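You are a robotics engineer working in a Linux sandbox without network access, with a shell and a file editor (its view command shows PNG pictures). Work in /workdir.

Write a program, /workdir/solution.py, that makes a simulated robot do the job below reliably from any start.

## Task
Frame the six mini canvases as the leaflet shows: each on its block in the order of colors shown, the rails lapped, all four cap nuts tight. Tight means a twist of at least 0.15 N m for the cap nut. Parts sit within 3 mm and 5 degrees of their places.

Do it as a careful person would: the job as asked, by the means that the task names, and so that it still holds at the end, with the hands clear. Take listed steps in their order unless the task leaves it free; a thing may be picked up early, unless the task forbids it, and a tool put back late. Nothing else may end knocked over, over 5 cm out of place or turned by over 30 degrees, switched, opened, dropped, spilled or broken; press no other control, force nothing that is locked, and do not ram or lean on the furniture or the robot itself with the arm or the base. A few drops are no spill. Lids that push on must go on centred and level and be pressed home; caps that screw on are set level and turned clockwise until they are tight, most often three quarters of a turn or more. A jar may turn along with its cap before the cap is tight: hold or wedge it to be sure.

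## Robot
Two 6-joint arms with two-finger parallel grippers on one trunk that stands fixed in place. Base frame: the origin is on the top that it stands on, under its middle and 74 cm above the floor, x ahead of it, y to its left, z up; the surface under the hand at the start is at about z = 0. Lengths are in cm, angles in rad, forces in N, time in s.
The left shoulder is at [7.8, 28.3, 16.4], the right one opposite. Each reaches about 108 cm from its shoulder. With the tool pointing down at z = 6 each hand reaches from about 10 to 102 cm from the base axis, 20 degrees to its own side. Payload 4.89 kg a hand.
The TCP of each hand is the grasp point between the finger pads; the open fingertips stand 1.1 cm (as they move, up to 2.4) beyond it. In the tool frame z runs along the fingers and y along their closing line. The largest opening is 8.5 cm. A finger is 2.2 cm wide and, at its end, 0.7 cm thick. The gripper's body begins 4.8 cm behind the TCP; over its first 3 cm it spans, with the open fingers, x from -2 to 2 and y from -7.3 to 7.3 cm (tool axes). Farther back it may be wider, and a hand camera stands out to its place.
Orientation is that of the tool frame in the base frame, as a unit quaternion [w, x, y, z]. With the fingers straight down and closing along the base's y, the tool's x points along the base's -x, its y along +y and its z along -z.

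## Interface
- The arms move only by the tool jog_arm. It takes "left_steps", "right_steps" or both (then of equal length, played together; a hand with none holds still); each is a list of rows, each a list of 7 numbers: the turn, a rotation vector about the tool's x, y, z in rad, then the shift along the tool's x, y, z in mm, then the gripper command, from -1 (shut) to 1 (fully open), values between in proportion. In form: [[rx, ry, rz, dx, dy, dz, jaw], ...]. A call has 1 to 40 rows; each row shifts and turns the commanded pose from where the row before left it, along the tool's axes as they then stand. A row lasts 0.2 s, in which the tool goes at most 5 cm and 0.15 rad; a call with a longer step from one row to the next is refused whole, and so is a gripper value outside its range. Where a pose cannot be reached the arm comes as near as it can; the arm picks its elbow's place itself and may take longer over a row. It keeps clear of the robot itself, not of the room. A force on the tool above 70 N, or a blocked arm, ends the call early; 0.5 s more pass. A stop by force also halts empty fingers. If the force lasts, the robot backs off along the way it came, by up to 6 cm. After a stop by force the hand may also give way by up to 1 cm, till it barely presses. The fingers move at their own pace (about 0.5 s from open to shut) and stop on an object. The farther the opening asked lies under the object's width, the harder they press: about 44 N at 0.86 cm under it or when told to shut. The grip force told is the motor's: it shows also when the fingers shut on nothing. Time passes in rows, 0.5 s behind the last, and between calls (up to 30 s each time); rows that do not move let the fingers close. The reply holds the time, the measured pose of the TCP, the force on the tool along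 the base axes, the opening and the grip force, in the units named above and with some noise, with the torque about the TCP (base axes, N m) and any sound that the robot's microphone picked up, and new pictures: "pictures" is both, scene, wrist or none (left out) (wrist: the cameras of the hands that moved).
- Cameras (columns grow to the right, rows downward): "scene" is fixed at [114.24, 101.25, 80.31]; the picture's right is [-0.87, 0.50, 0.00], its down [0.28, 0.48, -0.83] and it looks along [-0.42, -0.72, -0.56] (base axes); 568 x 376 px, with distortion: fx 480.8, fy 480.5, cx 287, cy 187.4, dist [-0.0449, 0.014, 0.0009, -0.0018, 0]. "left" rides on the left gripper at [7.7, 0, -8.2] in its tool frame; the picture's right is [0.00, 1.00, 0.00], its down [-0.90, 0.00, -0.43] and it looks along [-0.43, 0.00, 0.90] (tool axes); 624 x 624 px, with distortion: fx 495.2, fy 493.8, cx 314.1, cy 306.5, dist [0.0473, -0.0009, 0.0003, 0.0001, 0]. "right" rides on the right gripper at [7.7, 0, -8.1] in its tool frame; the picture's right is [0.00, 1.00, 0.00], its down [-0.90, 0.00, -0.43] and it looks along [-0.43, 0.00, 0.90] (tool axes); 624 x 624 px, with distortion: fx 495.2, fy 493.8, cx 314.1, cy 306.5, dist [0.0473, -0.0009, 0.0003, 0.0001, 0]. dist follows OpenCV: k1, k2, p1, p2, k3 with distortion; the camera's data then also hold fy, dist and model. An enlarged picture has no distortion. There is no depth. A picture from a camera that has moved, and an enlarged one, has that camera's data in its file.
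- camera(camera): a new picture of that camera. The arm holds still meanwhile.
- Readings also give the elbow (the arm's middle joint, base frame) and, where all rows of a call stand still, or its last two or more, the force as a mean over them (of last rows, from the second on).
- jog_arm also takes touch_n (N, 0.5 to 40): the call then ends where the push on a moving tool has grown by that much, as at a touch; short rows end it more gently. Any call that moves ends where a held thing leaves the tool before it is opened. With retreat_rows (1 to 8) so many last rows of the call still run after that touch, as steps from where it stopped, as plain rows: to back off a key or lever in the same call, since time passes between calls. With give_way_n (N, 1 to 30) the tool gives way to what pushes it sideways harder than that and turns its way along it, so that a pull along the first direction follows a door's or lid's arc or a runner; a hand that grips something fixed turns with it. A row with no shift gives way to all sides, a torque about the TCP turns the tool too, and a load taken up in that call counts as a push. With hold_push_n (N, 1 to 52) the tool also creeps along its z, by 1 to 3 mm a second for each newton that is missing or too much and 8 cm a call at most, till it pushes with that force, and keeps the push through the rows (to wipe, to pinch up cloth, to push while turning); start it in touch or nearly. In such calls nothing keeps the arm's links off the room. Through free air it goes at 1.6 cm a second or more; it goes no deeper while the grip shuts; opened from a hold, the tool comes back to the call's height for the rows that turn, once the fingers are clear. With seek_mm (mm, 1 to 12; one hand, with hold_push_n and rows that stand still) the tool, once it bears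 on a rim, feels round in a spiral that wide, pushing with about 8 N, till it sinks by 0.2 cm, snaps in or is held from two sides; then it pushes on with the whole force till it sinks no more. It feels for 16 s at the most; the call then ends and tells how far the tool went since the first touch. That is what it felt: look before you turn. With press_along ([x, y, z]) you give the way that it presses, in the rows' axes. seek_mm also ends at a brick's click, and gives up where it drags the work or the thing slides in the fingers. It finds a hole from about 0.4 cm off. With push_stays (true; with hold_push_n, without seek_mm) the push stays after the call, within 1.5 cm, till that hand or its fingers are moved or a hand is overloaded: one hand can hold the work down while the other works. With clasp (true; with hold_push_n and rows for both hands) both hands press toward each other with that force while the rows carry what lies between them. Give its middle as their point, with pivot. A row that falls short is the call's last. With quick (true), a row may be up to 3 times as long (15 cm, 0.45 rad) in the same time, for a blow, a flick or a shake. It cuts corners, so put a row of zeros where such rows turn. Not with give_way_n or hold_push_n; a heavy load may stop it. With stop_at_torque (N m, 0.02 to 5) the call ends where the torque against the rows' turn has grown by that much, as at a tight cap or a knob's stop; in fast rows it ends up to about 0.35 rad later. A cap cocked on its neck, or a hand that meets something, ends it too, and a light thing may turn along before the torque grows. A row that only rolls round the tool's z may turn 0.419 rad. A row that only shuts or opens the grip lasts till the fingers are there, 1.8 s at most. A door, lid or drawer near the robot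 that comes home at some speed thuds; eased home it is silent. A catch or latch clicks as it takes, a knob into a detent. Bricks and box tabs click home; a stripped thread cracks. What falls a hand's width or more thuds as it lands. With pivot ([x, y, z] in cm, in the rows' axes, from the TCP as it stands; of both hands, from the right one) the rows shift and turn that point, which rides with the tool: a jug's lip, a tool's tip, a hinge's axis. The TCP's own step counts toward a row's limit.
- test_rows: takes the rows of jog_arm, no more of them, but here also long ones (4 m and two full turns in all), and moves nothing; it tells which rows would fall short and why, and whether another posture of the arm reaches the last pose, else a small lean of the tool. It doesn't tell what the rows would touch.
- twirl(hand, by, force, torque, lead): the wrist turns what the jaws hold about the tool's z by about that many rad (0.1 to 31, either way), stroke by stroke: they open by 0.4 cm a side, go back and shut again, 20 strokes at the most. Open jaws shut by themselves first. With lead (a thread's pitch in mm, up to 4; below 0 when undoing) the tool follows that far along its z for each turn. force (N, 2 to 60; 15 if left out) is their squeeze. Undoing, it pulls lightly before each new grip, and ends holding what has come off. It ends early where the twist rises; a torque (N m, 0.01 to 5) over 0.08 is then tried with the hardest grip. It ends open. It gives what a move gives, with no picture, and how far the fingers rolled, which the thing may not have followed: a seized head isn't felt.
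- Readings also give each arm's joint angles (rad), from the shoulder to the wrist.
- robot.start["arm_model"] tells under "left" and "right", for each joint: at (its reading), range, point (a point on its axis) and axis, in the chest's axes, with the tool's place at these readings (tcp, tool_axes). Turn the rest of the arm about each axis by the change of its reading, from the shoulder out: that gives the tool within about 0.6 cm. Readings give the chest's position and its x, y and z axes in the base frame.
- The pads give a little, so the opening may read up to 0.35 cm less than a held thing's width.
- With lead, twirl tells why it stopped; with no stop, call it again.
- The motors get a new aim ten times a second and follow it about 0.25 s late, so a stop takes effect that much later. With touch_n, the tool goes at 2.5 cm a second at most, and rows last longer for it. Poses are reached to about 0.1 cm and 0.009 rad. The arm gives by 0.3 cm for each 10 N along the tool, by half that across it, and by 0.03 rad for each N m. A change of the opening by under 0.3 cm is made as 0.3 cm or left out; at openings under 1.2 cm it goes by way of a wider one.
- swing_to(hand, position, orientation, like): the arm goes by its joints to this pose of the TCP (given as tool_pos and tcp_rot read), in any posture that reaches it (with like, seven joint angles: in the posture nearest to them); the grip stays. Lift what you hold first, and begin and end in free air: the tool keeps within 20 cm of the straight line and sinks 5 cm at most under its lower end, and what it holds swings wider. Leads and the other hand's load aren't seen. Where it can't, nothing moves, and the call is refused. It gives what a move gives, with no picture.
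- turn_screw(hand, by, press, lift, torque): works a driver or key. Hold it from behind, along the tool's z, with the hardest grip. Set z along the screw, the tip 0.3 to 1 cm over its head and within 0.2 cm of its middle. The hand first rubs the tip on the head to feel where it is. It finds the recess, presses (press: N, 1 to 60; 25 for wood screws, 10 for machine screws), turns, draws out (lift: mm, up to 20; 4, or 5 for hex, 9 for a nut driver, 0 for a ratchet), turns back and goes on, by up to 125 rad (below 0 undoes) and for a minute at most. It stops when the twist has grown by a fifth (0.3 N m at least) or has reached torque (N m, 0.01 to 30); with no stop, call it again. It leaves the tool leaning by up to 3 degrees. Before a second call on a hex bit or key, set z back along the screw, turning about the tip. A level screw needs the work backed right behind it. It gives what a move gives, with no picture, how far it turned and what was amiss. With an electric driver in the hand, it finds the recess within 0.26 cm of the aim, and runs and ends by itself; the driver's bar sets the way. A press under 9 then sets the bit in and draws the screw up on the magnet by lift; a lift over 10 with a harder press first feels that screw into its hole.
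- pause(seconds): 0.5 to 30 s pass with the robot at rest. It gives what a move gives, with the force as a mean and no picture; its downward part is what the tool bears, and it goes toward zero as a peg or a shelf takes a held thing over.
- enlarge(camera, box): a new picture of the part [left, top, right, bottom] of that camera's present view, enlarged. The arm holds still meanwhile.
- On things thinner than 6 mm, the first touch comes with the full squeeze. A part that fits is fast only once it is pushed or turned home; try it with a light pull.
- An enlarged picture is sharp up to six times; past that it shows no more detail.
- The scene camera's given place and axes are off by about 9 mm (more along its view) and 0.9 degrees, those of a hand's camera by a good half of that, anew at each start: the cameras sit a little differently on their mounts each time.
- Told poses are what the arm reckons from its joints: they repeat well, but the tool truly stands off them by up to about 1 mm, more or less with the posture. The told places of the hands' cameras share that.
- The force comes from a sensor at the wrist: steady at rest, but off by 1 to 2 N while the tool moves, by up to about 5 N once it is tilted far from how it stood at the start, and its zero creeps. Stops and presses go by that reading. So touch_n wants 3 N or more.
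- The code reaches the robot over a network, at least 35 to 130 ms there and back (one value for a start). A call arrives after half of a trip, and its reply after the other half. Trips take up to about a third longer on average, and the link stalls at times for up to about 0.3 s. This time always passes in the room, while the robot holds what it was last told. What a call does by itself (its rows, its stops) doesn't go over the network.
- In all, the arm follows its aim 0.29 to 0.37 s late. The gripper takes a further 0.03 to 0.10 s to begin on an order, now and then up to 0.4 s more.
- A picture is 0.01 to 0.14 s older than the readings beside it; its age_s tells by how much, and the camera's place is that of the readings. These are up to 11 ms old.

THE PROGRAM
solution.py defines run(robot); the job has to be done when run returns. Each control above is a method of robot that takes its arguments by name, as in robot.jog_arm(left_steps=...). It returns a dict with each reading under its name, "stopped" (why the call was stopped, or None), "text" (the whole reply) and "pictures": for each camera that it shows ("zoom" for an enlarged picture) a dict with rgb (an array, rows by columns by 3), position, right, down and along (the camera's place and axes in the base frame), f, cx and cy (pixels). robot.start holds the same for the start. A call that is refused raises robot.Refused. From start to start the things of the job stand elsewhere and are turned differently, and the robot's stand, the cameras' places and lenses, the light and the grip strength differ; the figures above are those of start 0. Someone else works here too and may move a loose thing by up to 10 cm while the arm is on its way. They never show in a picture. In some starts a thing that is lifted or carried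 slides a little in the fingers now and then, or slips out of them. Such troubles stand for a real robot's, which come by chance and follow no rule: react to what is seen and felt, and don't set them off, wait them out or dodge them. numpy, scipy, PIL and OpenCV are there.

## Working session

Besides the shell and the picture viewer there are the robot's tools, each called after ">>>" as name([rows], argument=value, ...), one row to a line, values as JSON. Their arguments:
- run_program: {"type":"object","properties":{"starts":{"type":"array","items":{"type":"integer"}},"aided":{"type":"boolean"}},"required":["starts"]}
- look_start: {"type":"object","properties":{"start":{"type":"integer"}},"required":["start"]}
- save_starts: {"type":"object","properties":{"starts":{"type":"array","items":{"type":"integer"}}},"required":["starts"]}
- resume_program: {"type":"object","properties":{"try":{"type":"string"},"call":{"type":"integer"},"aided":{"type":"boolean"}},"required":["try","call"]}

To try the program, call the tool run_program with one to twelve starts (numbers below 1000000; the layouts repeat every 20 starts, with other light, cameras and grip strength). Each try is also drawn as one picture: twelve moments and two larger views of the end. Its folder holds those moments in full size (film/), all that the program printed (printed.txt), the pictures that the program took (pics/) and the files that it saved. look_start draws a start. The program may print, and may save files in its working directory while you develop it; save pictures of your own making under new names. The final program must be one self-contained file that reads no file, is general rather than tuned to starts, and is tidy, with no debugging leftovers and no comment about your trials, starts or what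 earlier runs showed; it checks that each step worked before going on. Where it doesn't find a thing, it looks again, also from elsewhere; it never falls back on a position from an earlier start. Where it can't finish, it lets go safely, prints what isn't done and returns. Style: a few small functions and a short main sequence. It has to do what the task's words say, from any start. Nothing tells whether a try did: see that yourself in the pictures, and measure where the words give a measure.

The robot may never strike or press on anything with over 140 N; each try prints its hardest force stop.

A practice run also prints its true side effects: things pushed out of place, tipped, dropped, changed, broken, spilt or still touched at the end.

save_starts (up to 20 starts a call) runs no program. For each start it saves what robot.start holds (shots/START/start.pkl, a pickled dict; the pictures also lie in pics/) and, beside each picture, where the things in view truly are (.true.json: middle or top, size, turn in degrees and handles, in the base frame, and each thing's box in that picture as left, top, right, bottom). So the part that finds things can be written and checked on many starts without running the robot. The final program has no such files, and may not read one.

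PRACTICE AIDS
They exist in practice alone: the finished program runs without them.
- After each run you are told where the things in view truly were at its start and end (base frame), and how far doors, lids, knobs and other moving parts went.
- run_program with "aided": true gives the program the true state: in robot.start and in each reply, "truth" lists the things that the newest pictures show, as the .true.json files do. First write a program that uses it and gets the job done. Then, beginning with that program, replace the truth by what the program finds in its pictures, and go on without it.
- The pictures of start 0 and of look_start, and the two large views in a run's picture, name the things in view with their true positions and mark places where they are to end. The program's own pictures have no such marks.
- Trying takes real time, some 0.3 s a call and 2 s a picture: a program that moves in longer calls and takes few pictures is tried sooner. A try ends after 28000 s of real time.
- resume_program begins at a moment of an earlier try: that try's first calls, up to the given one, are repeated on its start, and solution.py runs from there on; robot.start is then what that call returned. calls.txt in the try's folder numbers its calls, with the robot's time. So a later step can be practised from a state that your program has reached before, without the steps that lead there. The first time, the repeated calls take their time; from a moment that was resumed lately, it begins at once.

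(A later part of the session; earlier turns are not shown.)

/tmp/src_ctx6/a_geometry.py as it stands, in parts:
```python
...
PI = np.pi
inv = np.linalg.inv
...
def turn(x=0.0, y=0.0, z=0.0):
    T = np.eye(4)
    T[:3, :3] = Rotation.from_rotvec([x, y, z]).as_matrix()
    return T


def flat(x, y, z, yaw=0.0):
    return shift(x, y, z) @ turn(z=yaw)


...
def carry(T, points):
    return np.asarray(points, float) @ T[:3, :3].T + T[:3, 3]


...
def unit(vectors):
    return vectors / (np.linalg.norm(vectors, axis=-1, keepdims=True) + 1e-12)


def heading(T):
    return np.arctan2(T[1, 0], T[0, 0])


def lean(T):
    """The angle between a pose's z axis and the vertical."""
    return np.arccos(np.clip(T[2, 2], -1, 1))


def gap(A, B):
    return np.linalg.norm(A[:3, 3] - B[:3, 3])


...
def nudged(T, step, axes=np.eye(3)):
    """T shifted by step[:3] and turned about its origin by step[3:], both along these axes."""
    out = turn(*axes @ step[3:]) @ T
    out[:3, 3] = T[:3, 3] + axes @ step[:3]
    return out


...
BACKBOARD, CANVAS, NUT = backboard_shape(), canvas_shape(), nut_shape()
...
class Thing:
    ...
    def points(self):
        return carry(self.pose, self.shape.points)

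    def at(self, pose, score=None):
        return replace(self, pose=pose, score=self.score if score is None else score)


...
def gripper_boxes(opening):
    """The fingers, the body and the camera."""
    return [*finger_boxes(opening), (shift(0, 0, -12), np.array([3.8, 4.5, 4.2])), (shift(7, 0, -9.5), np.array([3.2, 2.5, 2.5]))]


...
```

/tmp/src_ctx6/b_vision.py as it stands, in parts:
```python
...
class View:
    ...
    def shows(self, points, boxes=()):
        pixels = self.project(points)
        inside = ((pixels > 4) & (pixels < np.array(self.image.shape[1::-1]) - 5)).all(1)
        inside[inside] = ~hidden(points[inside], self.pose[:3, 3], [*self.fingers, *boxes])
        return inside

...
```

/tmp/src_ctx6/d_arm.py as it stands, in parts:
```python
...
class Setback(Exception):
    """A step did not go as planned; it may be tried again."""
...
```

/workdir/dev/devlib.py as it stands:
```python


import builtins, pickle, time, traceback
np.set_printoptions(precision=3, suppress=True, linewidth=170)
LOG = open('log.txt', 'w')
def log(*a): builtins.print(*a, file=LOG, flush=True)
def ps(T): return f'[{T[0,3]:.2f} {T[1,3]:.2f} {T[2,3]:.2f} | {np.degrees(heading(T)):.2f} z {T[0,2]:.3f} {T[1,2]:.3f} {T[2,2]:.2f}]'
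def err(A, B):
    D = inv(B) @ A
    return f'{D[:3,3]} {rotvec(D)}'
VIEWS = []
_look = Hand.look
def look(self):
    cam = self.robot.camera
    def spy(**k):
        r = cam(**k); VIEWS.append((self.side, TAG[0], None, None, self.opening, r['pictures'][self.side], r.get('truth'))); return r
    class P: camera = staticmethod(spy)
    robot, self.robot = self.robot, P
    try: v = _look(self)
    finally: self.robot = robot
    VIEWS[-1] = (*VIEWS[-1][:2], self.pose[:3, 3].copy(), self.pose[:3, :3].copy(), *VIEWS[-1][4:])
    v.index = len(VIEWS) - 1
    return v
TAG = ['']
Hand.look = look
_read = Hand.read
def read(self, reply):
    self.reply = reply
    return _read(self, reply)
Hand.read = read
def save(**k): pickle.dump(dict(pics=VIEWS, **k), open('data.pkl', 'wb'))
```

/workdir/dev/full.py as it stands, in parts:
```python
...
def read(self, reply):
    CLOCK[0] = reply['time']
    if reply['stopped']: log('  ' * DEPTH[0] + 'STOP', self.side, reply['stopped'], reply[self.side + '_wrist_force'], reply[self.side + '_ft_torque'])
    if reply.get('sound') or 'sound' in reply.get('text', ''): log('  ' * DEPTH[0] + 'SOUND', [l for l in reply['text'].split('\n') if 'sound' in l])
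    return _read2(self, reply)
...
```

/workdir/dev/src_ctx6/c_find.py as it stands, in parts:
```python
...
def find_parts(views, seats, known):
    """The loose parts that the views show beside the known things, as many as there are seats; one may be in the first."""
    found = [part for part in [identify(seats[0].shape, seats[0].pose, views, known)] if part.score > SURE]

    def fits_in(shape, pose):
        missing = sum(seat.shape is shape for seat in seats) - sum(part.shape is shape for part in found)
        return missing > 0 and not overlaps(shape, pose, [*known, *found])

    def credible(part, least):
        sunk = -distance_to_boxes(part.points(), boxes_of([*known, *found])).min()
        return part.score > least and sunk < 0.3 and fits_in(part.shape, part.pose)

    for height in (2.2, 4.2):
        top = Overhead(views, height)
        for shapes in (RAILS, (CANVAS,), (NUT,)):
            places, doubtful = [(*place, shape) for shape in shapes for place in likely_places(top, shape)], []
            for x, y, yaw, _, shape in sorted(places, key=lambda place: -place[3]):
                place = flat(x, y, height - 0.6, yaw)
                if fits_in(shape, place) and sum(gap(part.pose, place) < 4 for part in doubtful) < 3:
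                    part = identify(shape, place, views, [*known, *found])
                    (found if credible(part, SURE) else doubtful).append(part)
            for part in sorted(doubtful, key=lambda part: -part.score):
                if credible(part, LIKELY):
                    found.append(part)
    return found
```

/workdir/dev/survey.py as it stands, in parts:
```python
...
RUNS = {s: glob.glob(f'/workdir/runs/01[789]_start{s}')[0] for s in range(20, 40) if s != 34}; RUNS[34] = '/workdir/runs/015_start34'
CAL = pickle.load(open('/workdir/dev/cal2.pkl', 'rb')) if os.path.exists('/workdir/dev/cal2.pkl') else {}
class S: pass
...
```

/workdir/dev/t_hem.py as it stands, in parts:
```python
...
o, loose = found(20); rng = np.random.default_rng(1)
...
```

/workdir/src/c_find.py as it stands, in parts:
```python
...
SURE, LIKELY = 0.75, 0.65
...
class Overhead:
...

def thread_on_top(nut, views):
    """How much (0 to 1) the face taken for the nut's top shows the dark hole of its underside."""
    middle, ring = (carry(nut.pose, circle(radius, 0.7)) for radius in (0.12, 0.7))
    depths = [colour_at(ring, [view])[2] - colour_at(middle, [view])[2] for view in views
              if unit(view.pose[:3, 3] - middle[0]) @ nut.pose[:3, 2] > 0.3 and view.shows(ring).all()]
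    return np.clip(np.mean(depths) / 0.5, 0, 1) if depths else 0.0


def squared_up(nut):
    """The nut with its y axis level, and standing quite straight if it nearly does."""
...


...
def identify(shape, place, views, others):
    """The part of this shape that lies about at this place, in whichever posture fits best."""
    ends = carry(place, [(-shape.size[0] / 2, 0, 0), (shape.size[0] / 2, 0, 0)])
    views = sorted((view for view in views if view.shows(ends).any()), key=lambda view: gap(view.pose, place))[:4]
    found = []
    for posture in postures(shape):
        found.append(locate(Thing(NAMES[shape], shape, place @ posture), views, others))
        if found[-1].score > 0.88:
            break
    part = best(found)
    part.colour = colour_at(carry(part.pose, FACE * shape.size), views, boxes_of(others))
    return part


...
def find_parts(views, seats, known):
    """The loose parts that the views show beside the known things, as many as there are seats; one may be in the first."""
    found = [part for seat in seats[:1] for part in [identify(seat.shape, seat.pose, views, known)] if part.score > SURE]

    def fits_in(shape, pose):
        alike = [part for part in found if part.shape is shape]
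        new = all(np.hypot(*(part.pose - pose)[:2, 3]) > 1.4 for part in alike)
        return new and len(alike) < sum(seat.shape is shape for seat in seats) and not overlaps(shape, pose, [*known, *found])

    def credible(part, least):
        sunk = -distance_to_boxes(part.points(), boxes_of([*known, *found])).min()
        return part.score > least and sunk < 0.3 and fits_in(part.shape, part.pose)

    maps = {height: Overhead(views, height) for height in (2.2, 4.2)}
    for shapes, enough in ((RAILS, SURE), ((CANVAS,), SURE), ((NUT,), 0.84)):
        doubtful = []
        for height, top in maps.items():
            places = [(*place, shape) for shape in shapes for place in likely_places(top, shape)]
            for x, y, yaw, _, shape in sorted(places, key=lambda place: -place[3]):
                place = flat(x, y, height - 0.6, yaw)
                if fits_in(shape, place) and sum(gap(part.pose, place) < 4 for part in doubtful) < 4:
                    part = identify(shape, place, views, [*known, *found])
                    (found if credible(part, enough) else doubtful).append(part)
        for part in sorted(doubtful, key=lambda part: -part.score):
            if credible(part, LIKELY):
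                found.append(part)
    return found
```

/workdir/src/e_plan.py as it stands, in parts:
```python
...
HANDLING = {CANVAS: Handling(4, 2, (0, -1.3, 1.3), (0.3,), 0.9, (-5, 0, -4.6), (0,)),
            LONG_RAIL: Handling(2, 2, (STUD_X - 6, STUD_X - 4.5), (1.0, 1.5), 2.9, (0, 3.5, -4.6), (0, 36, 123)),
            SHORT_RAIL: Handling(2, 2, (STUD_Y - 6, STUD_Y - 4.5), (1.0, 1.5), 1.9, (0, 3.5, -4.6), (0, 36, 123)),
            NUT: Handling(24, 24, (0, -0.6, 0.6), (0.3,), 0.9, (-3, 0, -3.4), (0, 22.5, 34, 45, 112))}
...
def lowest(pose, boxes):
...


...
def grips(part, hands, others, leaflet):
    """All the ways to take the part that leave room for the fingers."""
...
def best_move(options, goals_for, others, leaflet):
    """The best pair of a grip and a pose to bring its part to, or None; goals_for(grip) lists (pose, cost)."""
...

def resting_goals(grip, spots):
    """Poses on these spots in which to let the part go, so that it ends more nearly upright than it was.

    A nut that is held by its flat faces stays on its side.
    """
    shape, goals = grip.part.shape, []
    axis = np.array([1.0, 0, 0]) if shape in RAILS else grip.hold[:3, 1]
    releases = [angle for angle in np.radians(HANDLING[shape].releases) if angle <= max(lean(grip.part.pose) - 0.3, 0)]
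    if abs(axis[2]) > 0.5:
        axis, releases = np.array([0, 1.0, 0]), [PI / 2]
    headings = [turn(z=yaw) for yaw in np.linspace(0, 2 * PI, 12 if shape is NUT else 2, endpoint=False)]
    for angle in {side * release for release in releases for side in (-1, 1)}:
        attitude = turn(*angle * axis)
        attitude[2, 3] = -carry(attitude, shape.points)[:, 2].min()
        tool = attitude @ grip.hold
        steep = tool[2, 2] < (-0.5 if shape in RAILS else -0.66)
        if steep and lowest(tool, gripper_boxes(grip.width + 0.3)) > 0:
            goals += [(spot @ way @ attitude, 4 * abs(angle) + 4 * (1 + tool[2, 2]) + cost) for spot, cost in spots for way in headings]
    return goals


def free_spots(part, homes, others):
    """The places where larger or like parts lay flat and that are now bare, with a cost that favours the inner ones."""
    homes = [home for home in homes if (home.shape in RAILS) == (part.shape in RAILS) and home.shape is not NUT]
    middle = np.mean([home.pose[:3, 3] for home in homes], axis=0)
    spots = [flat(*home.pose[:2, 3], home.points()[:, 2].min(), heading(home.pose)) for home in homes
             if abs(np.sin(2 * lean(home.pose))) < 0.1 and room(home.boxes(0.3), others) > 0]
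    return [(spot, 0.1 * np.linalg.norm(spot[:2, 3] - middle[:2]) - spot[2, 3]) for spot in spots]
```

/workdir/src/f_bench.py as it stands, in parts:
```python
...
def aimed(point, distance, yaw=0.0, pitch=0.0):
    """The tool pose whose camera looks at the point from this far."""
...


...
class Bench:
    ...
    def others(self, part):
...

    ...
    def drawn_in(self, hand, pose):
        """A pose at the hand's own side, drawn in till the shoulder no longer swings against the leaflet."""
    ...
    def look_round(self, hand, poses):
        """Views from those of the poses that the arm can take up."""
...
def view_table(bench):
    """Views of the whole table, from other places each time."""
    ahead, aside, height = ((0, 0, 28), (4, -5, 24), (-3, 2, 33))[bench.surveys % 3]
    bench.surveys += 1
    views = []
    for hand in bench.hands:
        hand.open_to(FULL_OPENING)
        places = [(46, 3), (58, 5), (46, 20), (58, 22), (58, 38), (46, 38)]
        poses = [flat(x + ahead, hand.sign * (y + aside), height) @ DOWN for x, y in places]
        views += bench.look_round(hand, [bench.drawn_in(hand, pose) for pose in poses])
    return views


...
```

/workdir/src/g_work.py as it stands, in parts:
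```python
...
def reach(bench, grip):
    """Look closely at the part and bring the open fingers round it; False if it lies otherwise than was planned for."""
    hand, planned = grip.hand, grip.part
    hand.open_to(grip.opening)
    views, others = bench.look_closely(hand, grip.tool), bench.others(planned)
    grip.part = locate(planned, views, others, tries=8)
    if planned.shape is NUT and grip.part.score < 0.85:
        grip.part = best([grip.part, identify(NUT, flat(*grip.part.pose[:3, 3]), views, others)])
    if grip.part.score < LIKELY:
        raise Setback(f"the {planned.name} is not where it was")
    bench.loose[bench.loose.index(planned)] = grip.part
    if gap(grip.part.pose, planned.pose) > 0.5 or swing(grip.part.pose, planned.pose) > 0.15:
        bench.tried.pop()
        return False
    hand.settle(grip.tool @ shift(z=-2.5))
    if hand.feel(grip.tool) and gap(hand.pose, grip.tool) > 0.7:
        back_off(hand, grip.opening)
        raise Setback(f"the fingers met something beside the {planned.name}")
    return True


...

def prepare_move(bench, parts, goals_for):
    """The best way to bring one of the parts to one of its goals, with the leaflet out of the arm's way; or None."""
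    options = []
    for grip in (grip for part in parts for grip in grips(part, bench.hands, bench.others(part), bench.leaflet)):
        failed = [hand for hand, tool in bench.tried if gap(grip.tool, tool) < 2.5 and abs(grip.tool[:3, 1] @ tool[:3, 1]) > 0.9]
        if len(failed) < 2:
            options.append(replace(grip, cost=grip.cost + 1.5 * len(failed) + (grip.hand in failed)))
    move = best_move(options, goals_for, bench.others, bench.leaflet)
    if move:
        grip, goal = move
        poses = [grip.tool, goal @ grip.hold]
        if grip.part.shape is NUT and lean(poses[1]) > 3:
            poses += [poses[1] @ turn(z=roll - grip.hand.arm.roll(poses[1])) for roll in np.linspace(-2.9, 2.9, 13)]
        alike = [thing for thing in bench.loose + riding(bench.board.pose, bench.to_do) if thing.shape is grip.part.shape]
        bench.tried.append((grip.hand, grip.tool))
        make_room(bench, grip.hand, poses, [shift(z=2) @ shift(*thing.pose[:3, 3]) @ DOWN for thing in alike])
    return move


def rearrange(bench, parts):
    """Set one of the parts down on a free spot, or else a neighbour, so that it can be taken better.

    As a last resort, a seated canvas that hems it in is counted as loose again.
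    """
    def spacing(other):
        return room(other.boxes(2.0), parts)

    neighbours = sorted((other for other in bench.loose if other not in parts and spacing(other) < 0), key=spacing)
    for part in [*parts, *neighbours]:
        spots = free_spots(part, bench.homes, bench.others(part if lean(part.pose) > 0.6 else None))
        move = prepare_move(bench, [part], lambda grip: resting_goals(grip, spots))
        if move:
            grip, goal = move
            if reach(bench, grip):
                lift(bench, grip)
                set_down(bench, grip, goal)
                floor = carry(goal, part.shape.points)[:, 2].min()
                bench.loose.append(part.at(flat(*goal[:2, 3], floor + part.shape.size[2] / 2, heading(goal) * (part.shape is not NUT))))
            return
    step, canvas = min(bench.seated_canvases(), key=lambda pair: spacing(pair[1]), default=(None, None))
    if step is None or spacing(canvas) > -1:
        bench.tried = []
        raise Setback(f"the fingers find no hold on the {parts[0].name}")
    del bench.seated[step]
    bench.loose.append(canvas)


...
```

```bash
cd /workdir && python3 - <<'E'
import sys; sys.path.insert(0,'/workdir/dev'); from sub import sub
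# no crash without views
sub('c', '''    views = sorted((view for view in views if view.shows(ends).any()), key=lambda view: gap(view.pose, place))[:4]
''', '''    views = sorted([view for view in views if view.shows(ends).any()] or views, key=lambda view: gap(view.pose, place))[:4]
''')
# nuts need better scores
sub('c', '''def thread_on_top(''', '''def convinces(part, least):
    """Whether a part's score is good enough; a nut is small, so chance alone confirms more of its edges."""
    return part.score > least + 0.1 * (part.shape is NUT)


def thread_on_top(''')
sub('c', "known)] if part.score > SURE]", "known)] if convinces(part, SURE)]")
sub('c', "return part.score > least and sunk < 0.3", "return convinces(part, least) and sunk < 0.3")
sub('c', "for shapes, enough in ((RAILS, SURE), ((CANVAS,), SURE), ((NUT,), 0.84)):", "for shapes in (RAILS, (CANVAS,), (NUT,)):")
sub('c', "credible(part, enough)", "credible(part, SURE)")
sub('g', "if planned.shape is NUT and grip.part.score < 0.85:", "if planned.shape is NUT and not convinces(grip.part, SURE):")
sub('g', '''    if grip.part.score < LIKELY:
        raise Setback(f"the {planned.name} is not''', '''    if not convinces(grip.part, LIKELY):
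        raise Setback(f"the {planned.name} is not''')

# moving a part as it lies
s = open('/workdir/src/e_plan.py').read()
a, b = s.index('def resting_goals('), s.index('def free_spots(')
s = s[:a] + '''def resting_goals(grip, spots):
    """Poses on these spots in which to let the part go: best so that it ends more nearly upright, or else as it lies."""
    shape, pose, goals = grip.part.shape, grip.part.pose, []
    axis = np.array([1.0, 0, 0]) if shape in RAILS else grip.hold[:3, 1]
    angles = {side * angle for angle in np.radians(HANDLING[shape].releases) for side in (-1, 1) if angle <= max(lean(pose) - 0.3, 0)}
    headings = [turn(z=yaw) for yaw in np.linspace(0, 2 * PI, 12 if shape is NUT else 2, endpoint=False)]
    for attitude, extra in [*((turn(*angle * axis), 0) for angle in angles), (inv(flat(*pose[:3, 3], heading(pose))) @ pose, 1.5)]:
        attitude[2, 3] = -carry(attitude, shape.points)[:, 2].min()
        tool = attitude @ grip.hold
        if tool[2, 2] < (-0.5 if shape in RAILS else -0.66) and lowest(tool, gripper_boxes(grip.width + 0.3)) > 0:
            extra += 4 * lean(attitude) + 4 * (1 + tool[2, 2])
            goals += [(spot @ way @ attitude, cost + extra) for spot, cost in spots for way in headings]
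    return goals


def fallen(part, pose):
    """The part as it comes to lie when it is let go at this pose."""
    tipping = PI / 2 * round(lean(pose) / (PI / 2) - 0.1) - lean(pose)
    lying = part.at(nudged(pose, np.r_[0, 0, 0, tipping * unit(np.cross([0, 0, 1], pose[:3, 2]))]))
    lying.pose[2, 3] += part.at(pose).points()[:, 2].min() - lying.points()[:, 2].min()
    return squared_up(lying) if part.shape is NUT else lying


''' + s[b:]
open('/workdir/src/e_plan.py', 'w').write(s)
sub('g', '''                floor = carry(goal, part.shape.points)[:, 2].min()
                bench.loose.append(part.at(flat(*goal[:2, 3], floor + part.shape.size[2] / 2, heading(goal) * (part.shape is not NUT))))
''', '''                bench.loose.append(fallen(part, goal))
''')
sub('g', '''def prepare_move(bench, parts, goals_for):
    """The best way to bring one of the parts to one of its goals, with the leaflet out of the arm's way; or None."""
    options = []
    for grip in (grip for part in parts for grip in grips(part, bench.hands, bench.others(part), bench.leaflet)):
        failed = [hand for hand, tool in bench.tried if gap(grip.tool, tool) < 2.5 and abs(grip.tool[:3, 1] @ tool[:3, 1]) > 0.9]
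        if len(failed) < 2:
            options.append(replace(grip, cost=grip.cost + 1.5 * len(failed) + (grip.hand in failed)))
    move = best_move(options, goals_for, bench.others, bench.leaflet)
''', '''def untried(options, tried):
    """The grips, made dearer where like ones have failed, most of all the slanting ones; twice failed, they are left out."""
    for grip in options:
        here = [earlier for earlier in tried if gap(grip.part.pose, earlier.part.pose) < 1]
        alike = [earlier.hand for earlier in here if gap(grip.tool, earlier.tool) < 2.5 and abs(grip.tool[:3, 1] @ earlier.tool[:3, 1]) > 0.9]
        if len(alike) < 2:
            yield replace(grip, cost=grip.cost + 1.5 * len(alike) + (grip.hand in alike) + 6 * len(here) * (lean(grip.tool) < 2.9))


def prepare_move(bench, parts, goals_for):
    """The best way to bring one of the parts to one of its goals, with the leaflet out of the arm's way; or None."""
    options = [grip for part in parts for grip in grips(part, bench.hands, bench.others(part), bench.leaflet)]
    move = best_move(untried(options, bench.tried), goals_for, bench.others, bench.leaflet)
''')
sub('g', "bench.tried.append((grip.hand, grip.tool))", "bench.tried.append(grip)")
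sub('g', '''                bench.loose.append(fallen(part, goal))
''', '''                bench.loose.append(fallen(part, goal))
                bench.tried.pop()
''')

# views into and behind the frame
sub('f', '''    """Views of the whole table, from other places each time."""''', '''    """Views of the whole table, from other places each time; once the frame is begun, also into and behind it."""''')
sub('f', '''        views += bench.look_round(hand, [bench.drawn_in(hand, pose) for pose in poses])
''', '''        poses = [bench.drawn_in(hand, pose) for pose in poses]
        if bench.seated:
            poses[:0] = [aimed(bench.board.pose[:3, 3] + [x, 0, 2], 30, -1.5 * hand.sign) for x in (-12, 14)]
        views += bench.look_round(hand, poses)
''')
E
grep -n "tried" src/*.py; cd dev; python3 t_hem.py 2>&1 | grep -v LEAFLET | cut -c1-150
```

```text
src/d_arm.py:70:    """A step did not go as planned; it may be tried again."""
src/f_bench.py:29:        self.surveys, self.tried = 0, []
src/g_work.py:24:        bench.tried.pop()
src/g_work.py:157:def untried(options, tried):
src/g_work.py:160:        here = [earlier for earlier in tried if gap(grip.part.pose, earlier.part.pose) < 1]
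src/g_work.py:169:    move = best_move(untried(options, bench.tried), goals_for, bench.others, bench.leaflet)
src/g_work.py:176:        bench.tried.append(grip)
src/g_work.py:199:                bench.tried.pop()
src/g_work.py:203:        bench.tried = []
src/g_work.py:252:    setbacks, upset, bench.tried = 0, False, []
outside 0 0.0 ['nut w1.4 c5.8 lean 90', 'nut w2.1 c1.0 lean 34', 'SEAT c0.5']
outside 0 0.3 ['nut w1.4 c5.8 lean 90', 'nut w2.1 c1.0 lean 34', 'SEAT c0.5']
outside 15 0.0 ['nut w1.4 c7.2 lean 90', 'nut w2.1 c1.0 lean 34', 'SEAT c0.5']
outside 15 0.3 ['nut w1.4 c6.5 lean 90', 'nut w2.1 c1.0 lean 34', 'SEAT c0.5']
outside 30 0.0 ['nut w1.4 c9.6 lean 90', 'nut w2.1 c1.0 lean 34', 'SEAT c0.5']
outside 30 0.3 ['nut w1.4 c7.8 lean 90', 'nut w2.1 c1.0 lean 34', 'SEAT c0.5']
outside 45 0.0 ['nut w1.4 c11.5 lean 90', 'nut w2.1 c1.0 lean 34', 'SEAT c0.5']
outside 45 0.3 ['nut w2.1 c9.6 lean 0', 'SEAT c0.6']
outside 60 0.0 ['nut w2.1 c9.3 lean 0', 'SEAT c0.6']
outside 60 0.3 ['nut w2.1 c7.0 lean 0', 'SEAT c0.6']
outside 75 0.0 ['nut w2.1 c6.9 lean 0', 'SEAT c0.5']
outside 75 0.3 ['nut w2.1 c4.3 lean 23', 'SEAT c0.5']
outside 90 0.0 ['nut w2.1 c4.6 lean 23', 'SEAT c0.5']
outside 90 0.3 ['nut w2.1 c2.5 lean 23', 'SEAT c0.5']
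outside upright ['SEAT c5.6']
across ['canvas w5.0 c7.0 lean 0', 'nut w2.1 c4.4 lean 45', 'SEAT c0.8']
along ['canvas w5.0 c7.1 lean 0', 'nut w1.4 c5.8 lean 90', 'nut w2.1 c1.1 lean 34', 'SEAT c0.6']
ygap ['canvas w5.0 c1.9 lean 0', 'nut w2.1 c4.7 lean 90', 'nut w2.1 c0.8 lean 34', 'SEAT c0.6']
cross ['canvas w5.0 c1.9 lean 0', 'canvas w5.0 c1.9 lean 0', 'SEAT c2.5']
railx ['canvas w5.0 c2.9 lean 0', 'nut w2.1 c1.9 lean 90', 'nut w2.1 c0.9 lean 34', 'SEAT c0.6']
railalong ['canvas w5.0 c2.9 lean 0', 'nut w1.4 c5.8 lean 90', 'nut w2.1 c1.0 lean 34', 'SEAT c0.6']
raily ['canvas w5.0 c1.8 lean 0', 'nut w2.1 c4.6 lean 90', 'nut w2.1 c0.8 lean 34', 'SEAT c0.6']
corner ['canvas w5.0 c1.9 lean 0', 'FAIL']
tee ['canvas w5.0 c1.9 lean 0', 'canvas w5.0 c1.8 lean 0', 'nut w2.1 c7.1 lean 0', 'SEAT c0.5']
rail 0 ['FAIL'] ['SEAT c4.0']
rail 0.4 ['FAIL'] ['SEAT c4.0']
rail 0.8 ['FAIL'] ['SEAT c4.0']
rail 1.2 ['FAIL'] ['SEAT c2.4']
```

```bash
cd /workdir && ls && wc -l src/*.py && cat dev/full.sh dev/build.sh && cat dev/drop.py && ls runs | tail -20
```

```text
dev
pics
runs
shots
solution.py
src
start0
  277 src/a_geometry.py
  194 src/b_vision.py
  216 src/c_find.py
  142 src/d_arm.py
  169 src/e_plan.py
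  247 src/f_bench.py
  303 src/g_work.py
   11 src/z_main.py
 1559 total
#!/bin/bash
cd /workdir && cat src/[a-z]_*.py dev/devlib.py dev/full.py "$@" > solution.py && python3 -c "import ast;ast.parse(open('/workdir/solution.py').read())" && wc -l solution.py
#!/bin/bash
# usage: build.sh [dev files...]  -> solution.py = src/[a-y]_*.py + dev files (or src/z_*.py)
cd /workdir
if [ $# -eq 0 ]; then cat src/[a-z]_*.py > solution.py; else cat src/[a-y]_*.py dev/devlib.py "$@" > solution.py; fi
python3 -c "import ast;ast.parse(open('/workdir/solution.py').read())" && wc -l solution.py


# development only: lets each part fall once on its way, to exercise the recovery
DROPPED = set()
DROP_KINDS = (NUT,)
_line_up = line_up
def line_up(bench, grip, seat):
    hand, step = grip.hand, bench.to_do[0]
    if step.name not in DROPPED and step.shape in DROP_KINDS:
        DROPPED.add(step.name)
        rng = np.random.default_rng(int(CLOCK[0] * 10))
        tool = bench.board.pose @ seat @ grip.hold
        bench.park(bench.other(hand))
        poses = hand.arm.line(hand.pose, shift(z=4.0) @ tool)
        k = int(rng.uniform(0.45, 0.95) * len(poses))
        poses = poses[:k + 2]
        steps = inv([hand.pose, *poses[:-1]]) @ poses
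        jaw = np.where(np.arange(len(poses)) < k - 1, hand.asked, min(grip.width + 0.6, 8.5))
        rows = np.c_[rotvec(steps), 10 * steps[:, :3, 3], 2 * jaw / FULL_OPENING - 1].tolist()
        hand.asked = jaw[-1]
        hand.read(hand.robot.jog_arm(**{f"{hand.side}_steps": rows[-40:]}))
        log('DROP at', ps(inv(bench.board.pose) @ hand.pose @ inv(grip.hold)))
        raise Setback('dropped')
    return _line_up(bench, grip, seat)
def print(*a):
    if not a[0].endswith('dropped.'): builtins.print(*a)
    log('!!!', *a)
025_start57
025_start58
025_start59
026_start57
027_start54
027_start56
027_start60
027_start61
027_start71
027_start77
027_start79
027_start88
028_start23
028_start26
028_start60
028_start77
029_start23
029_start26
029_start28
029_start33
```

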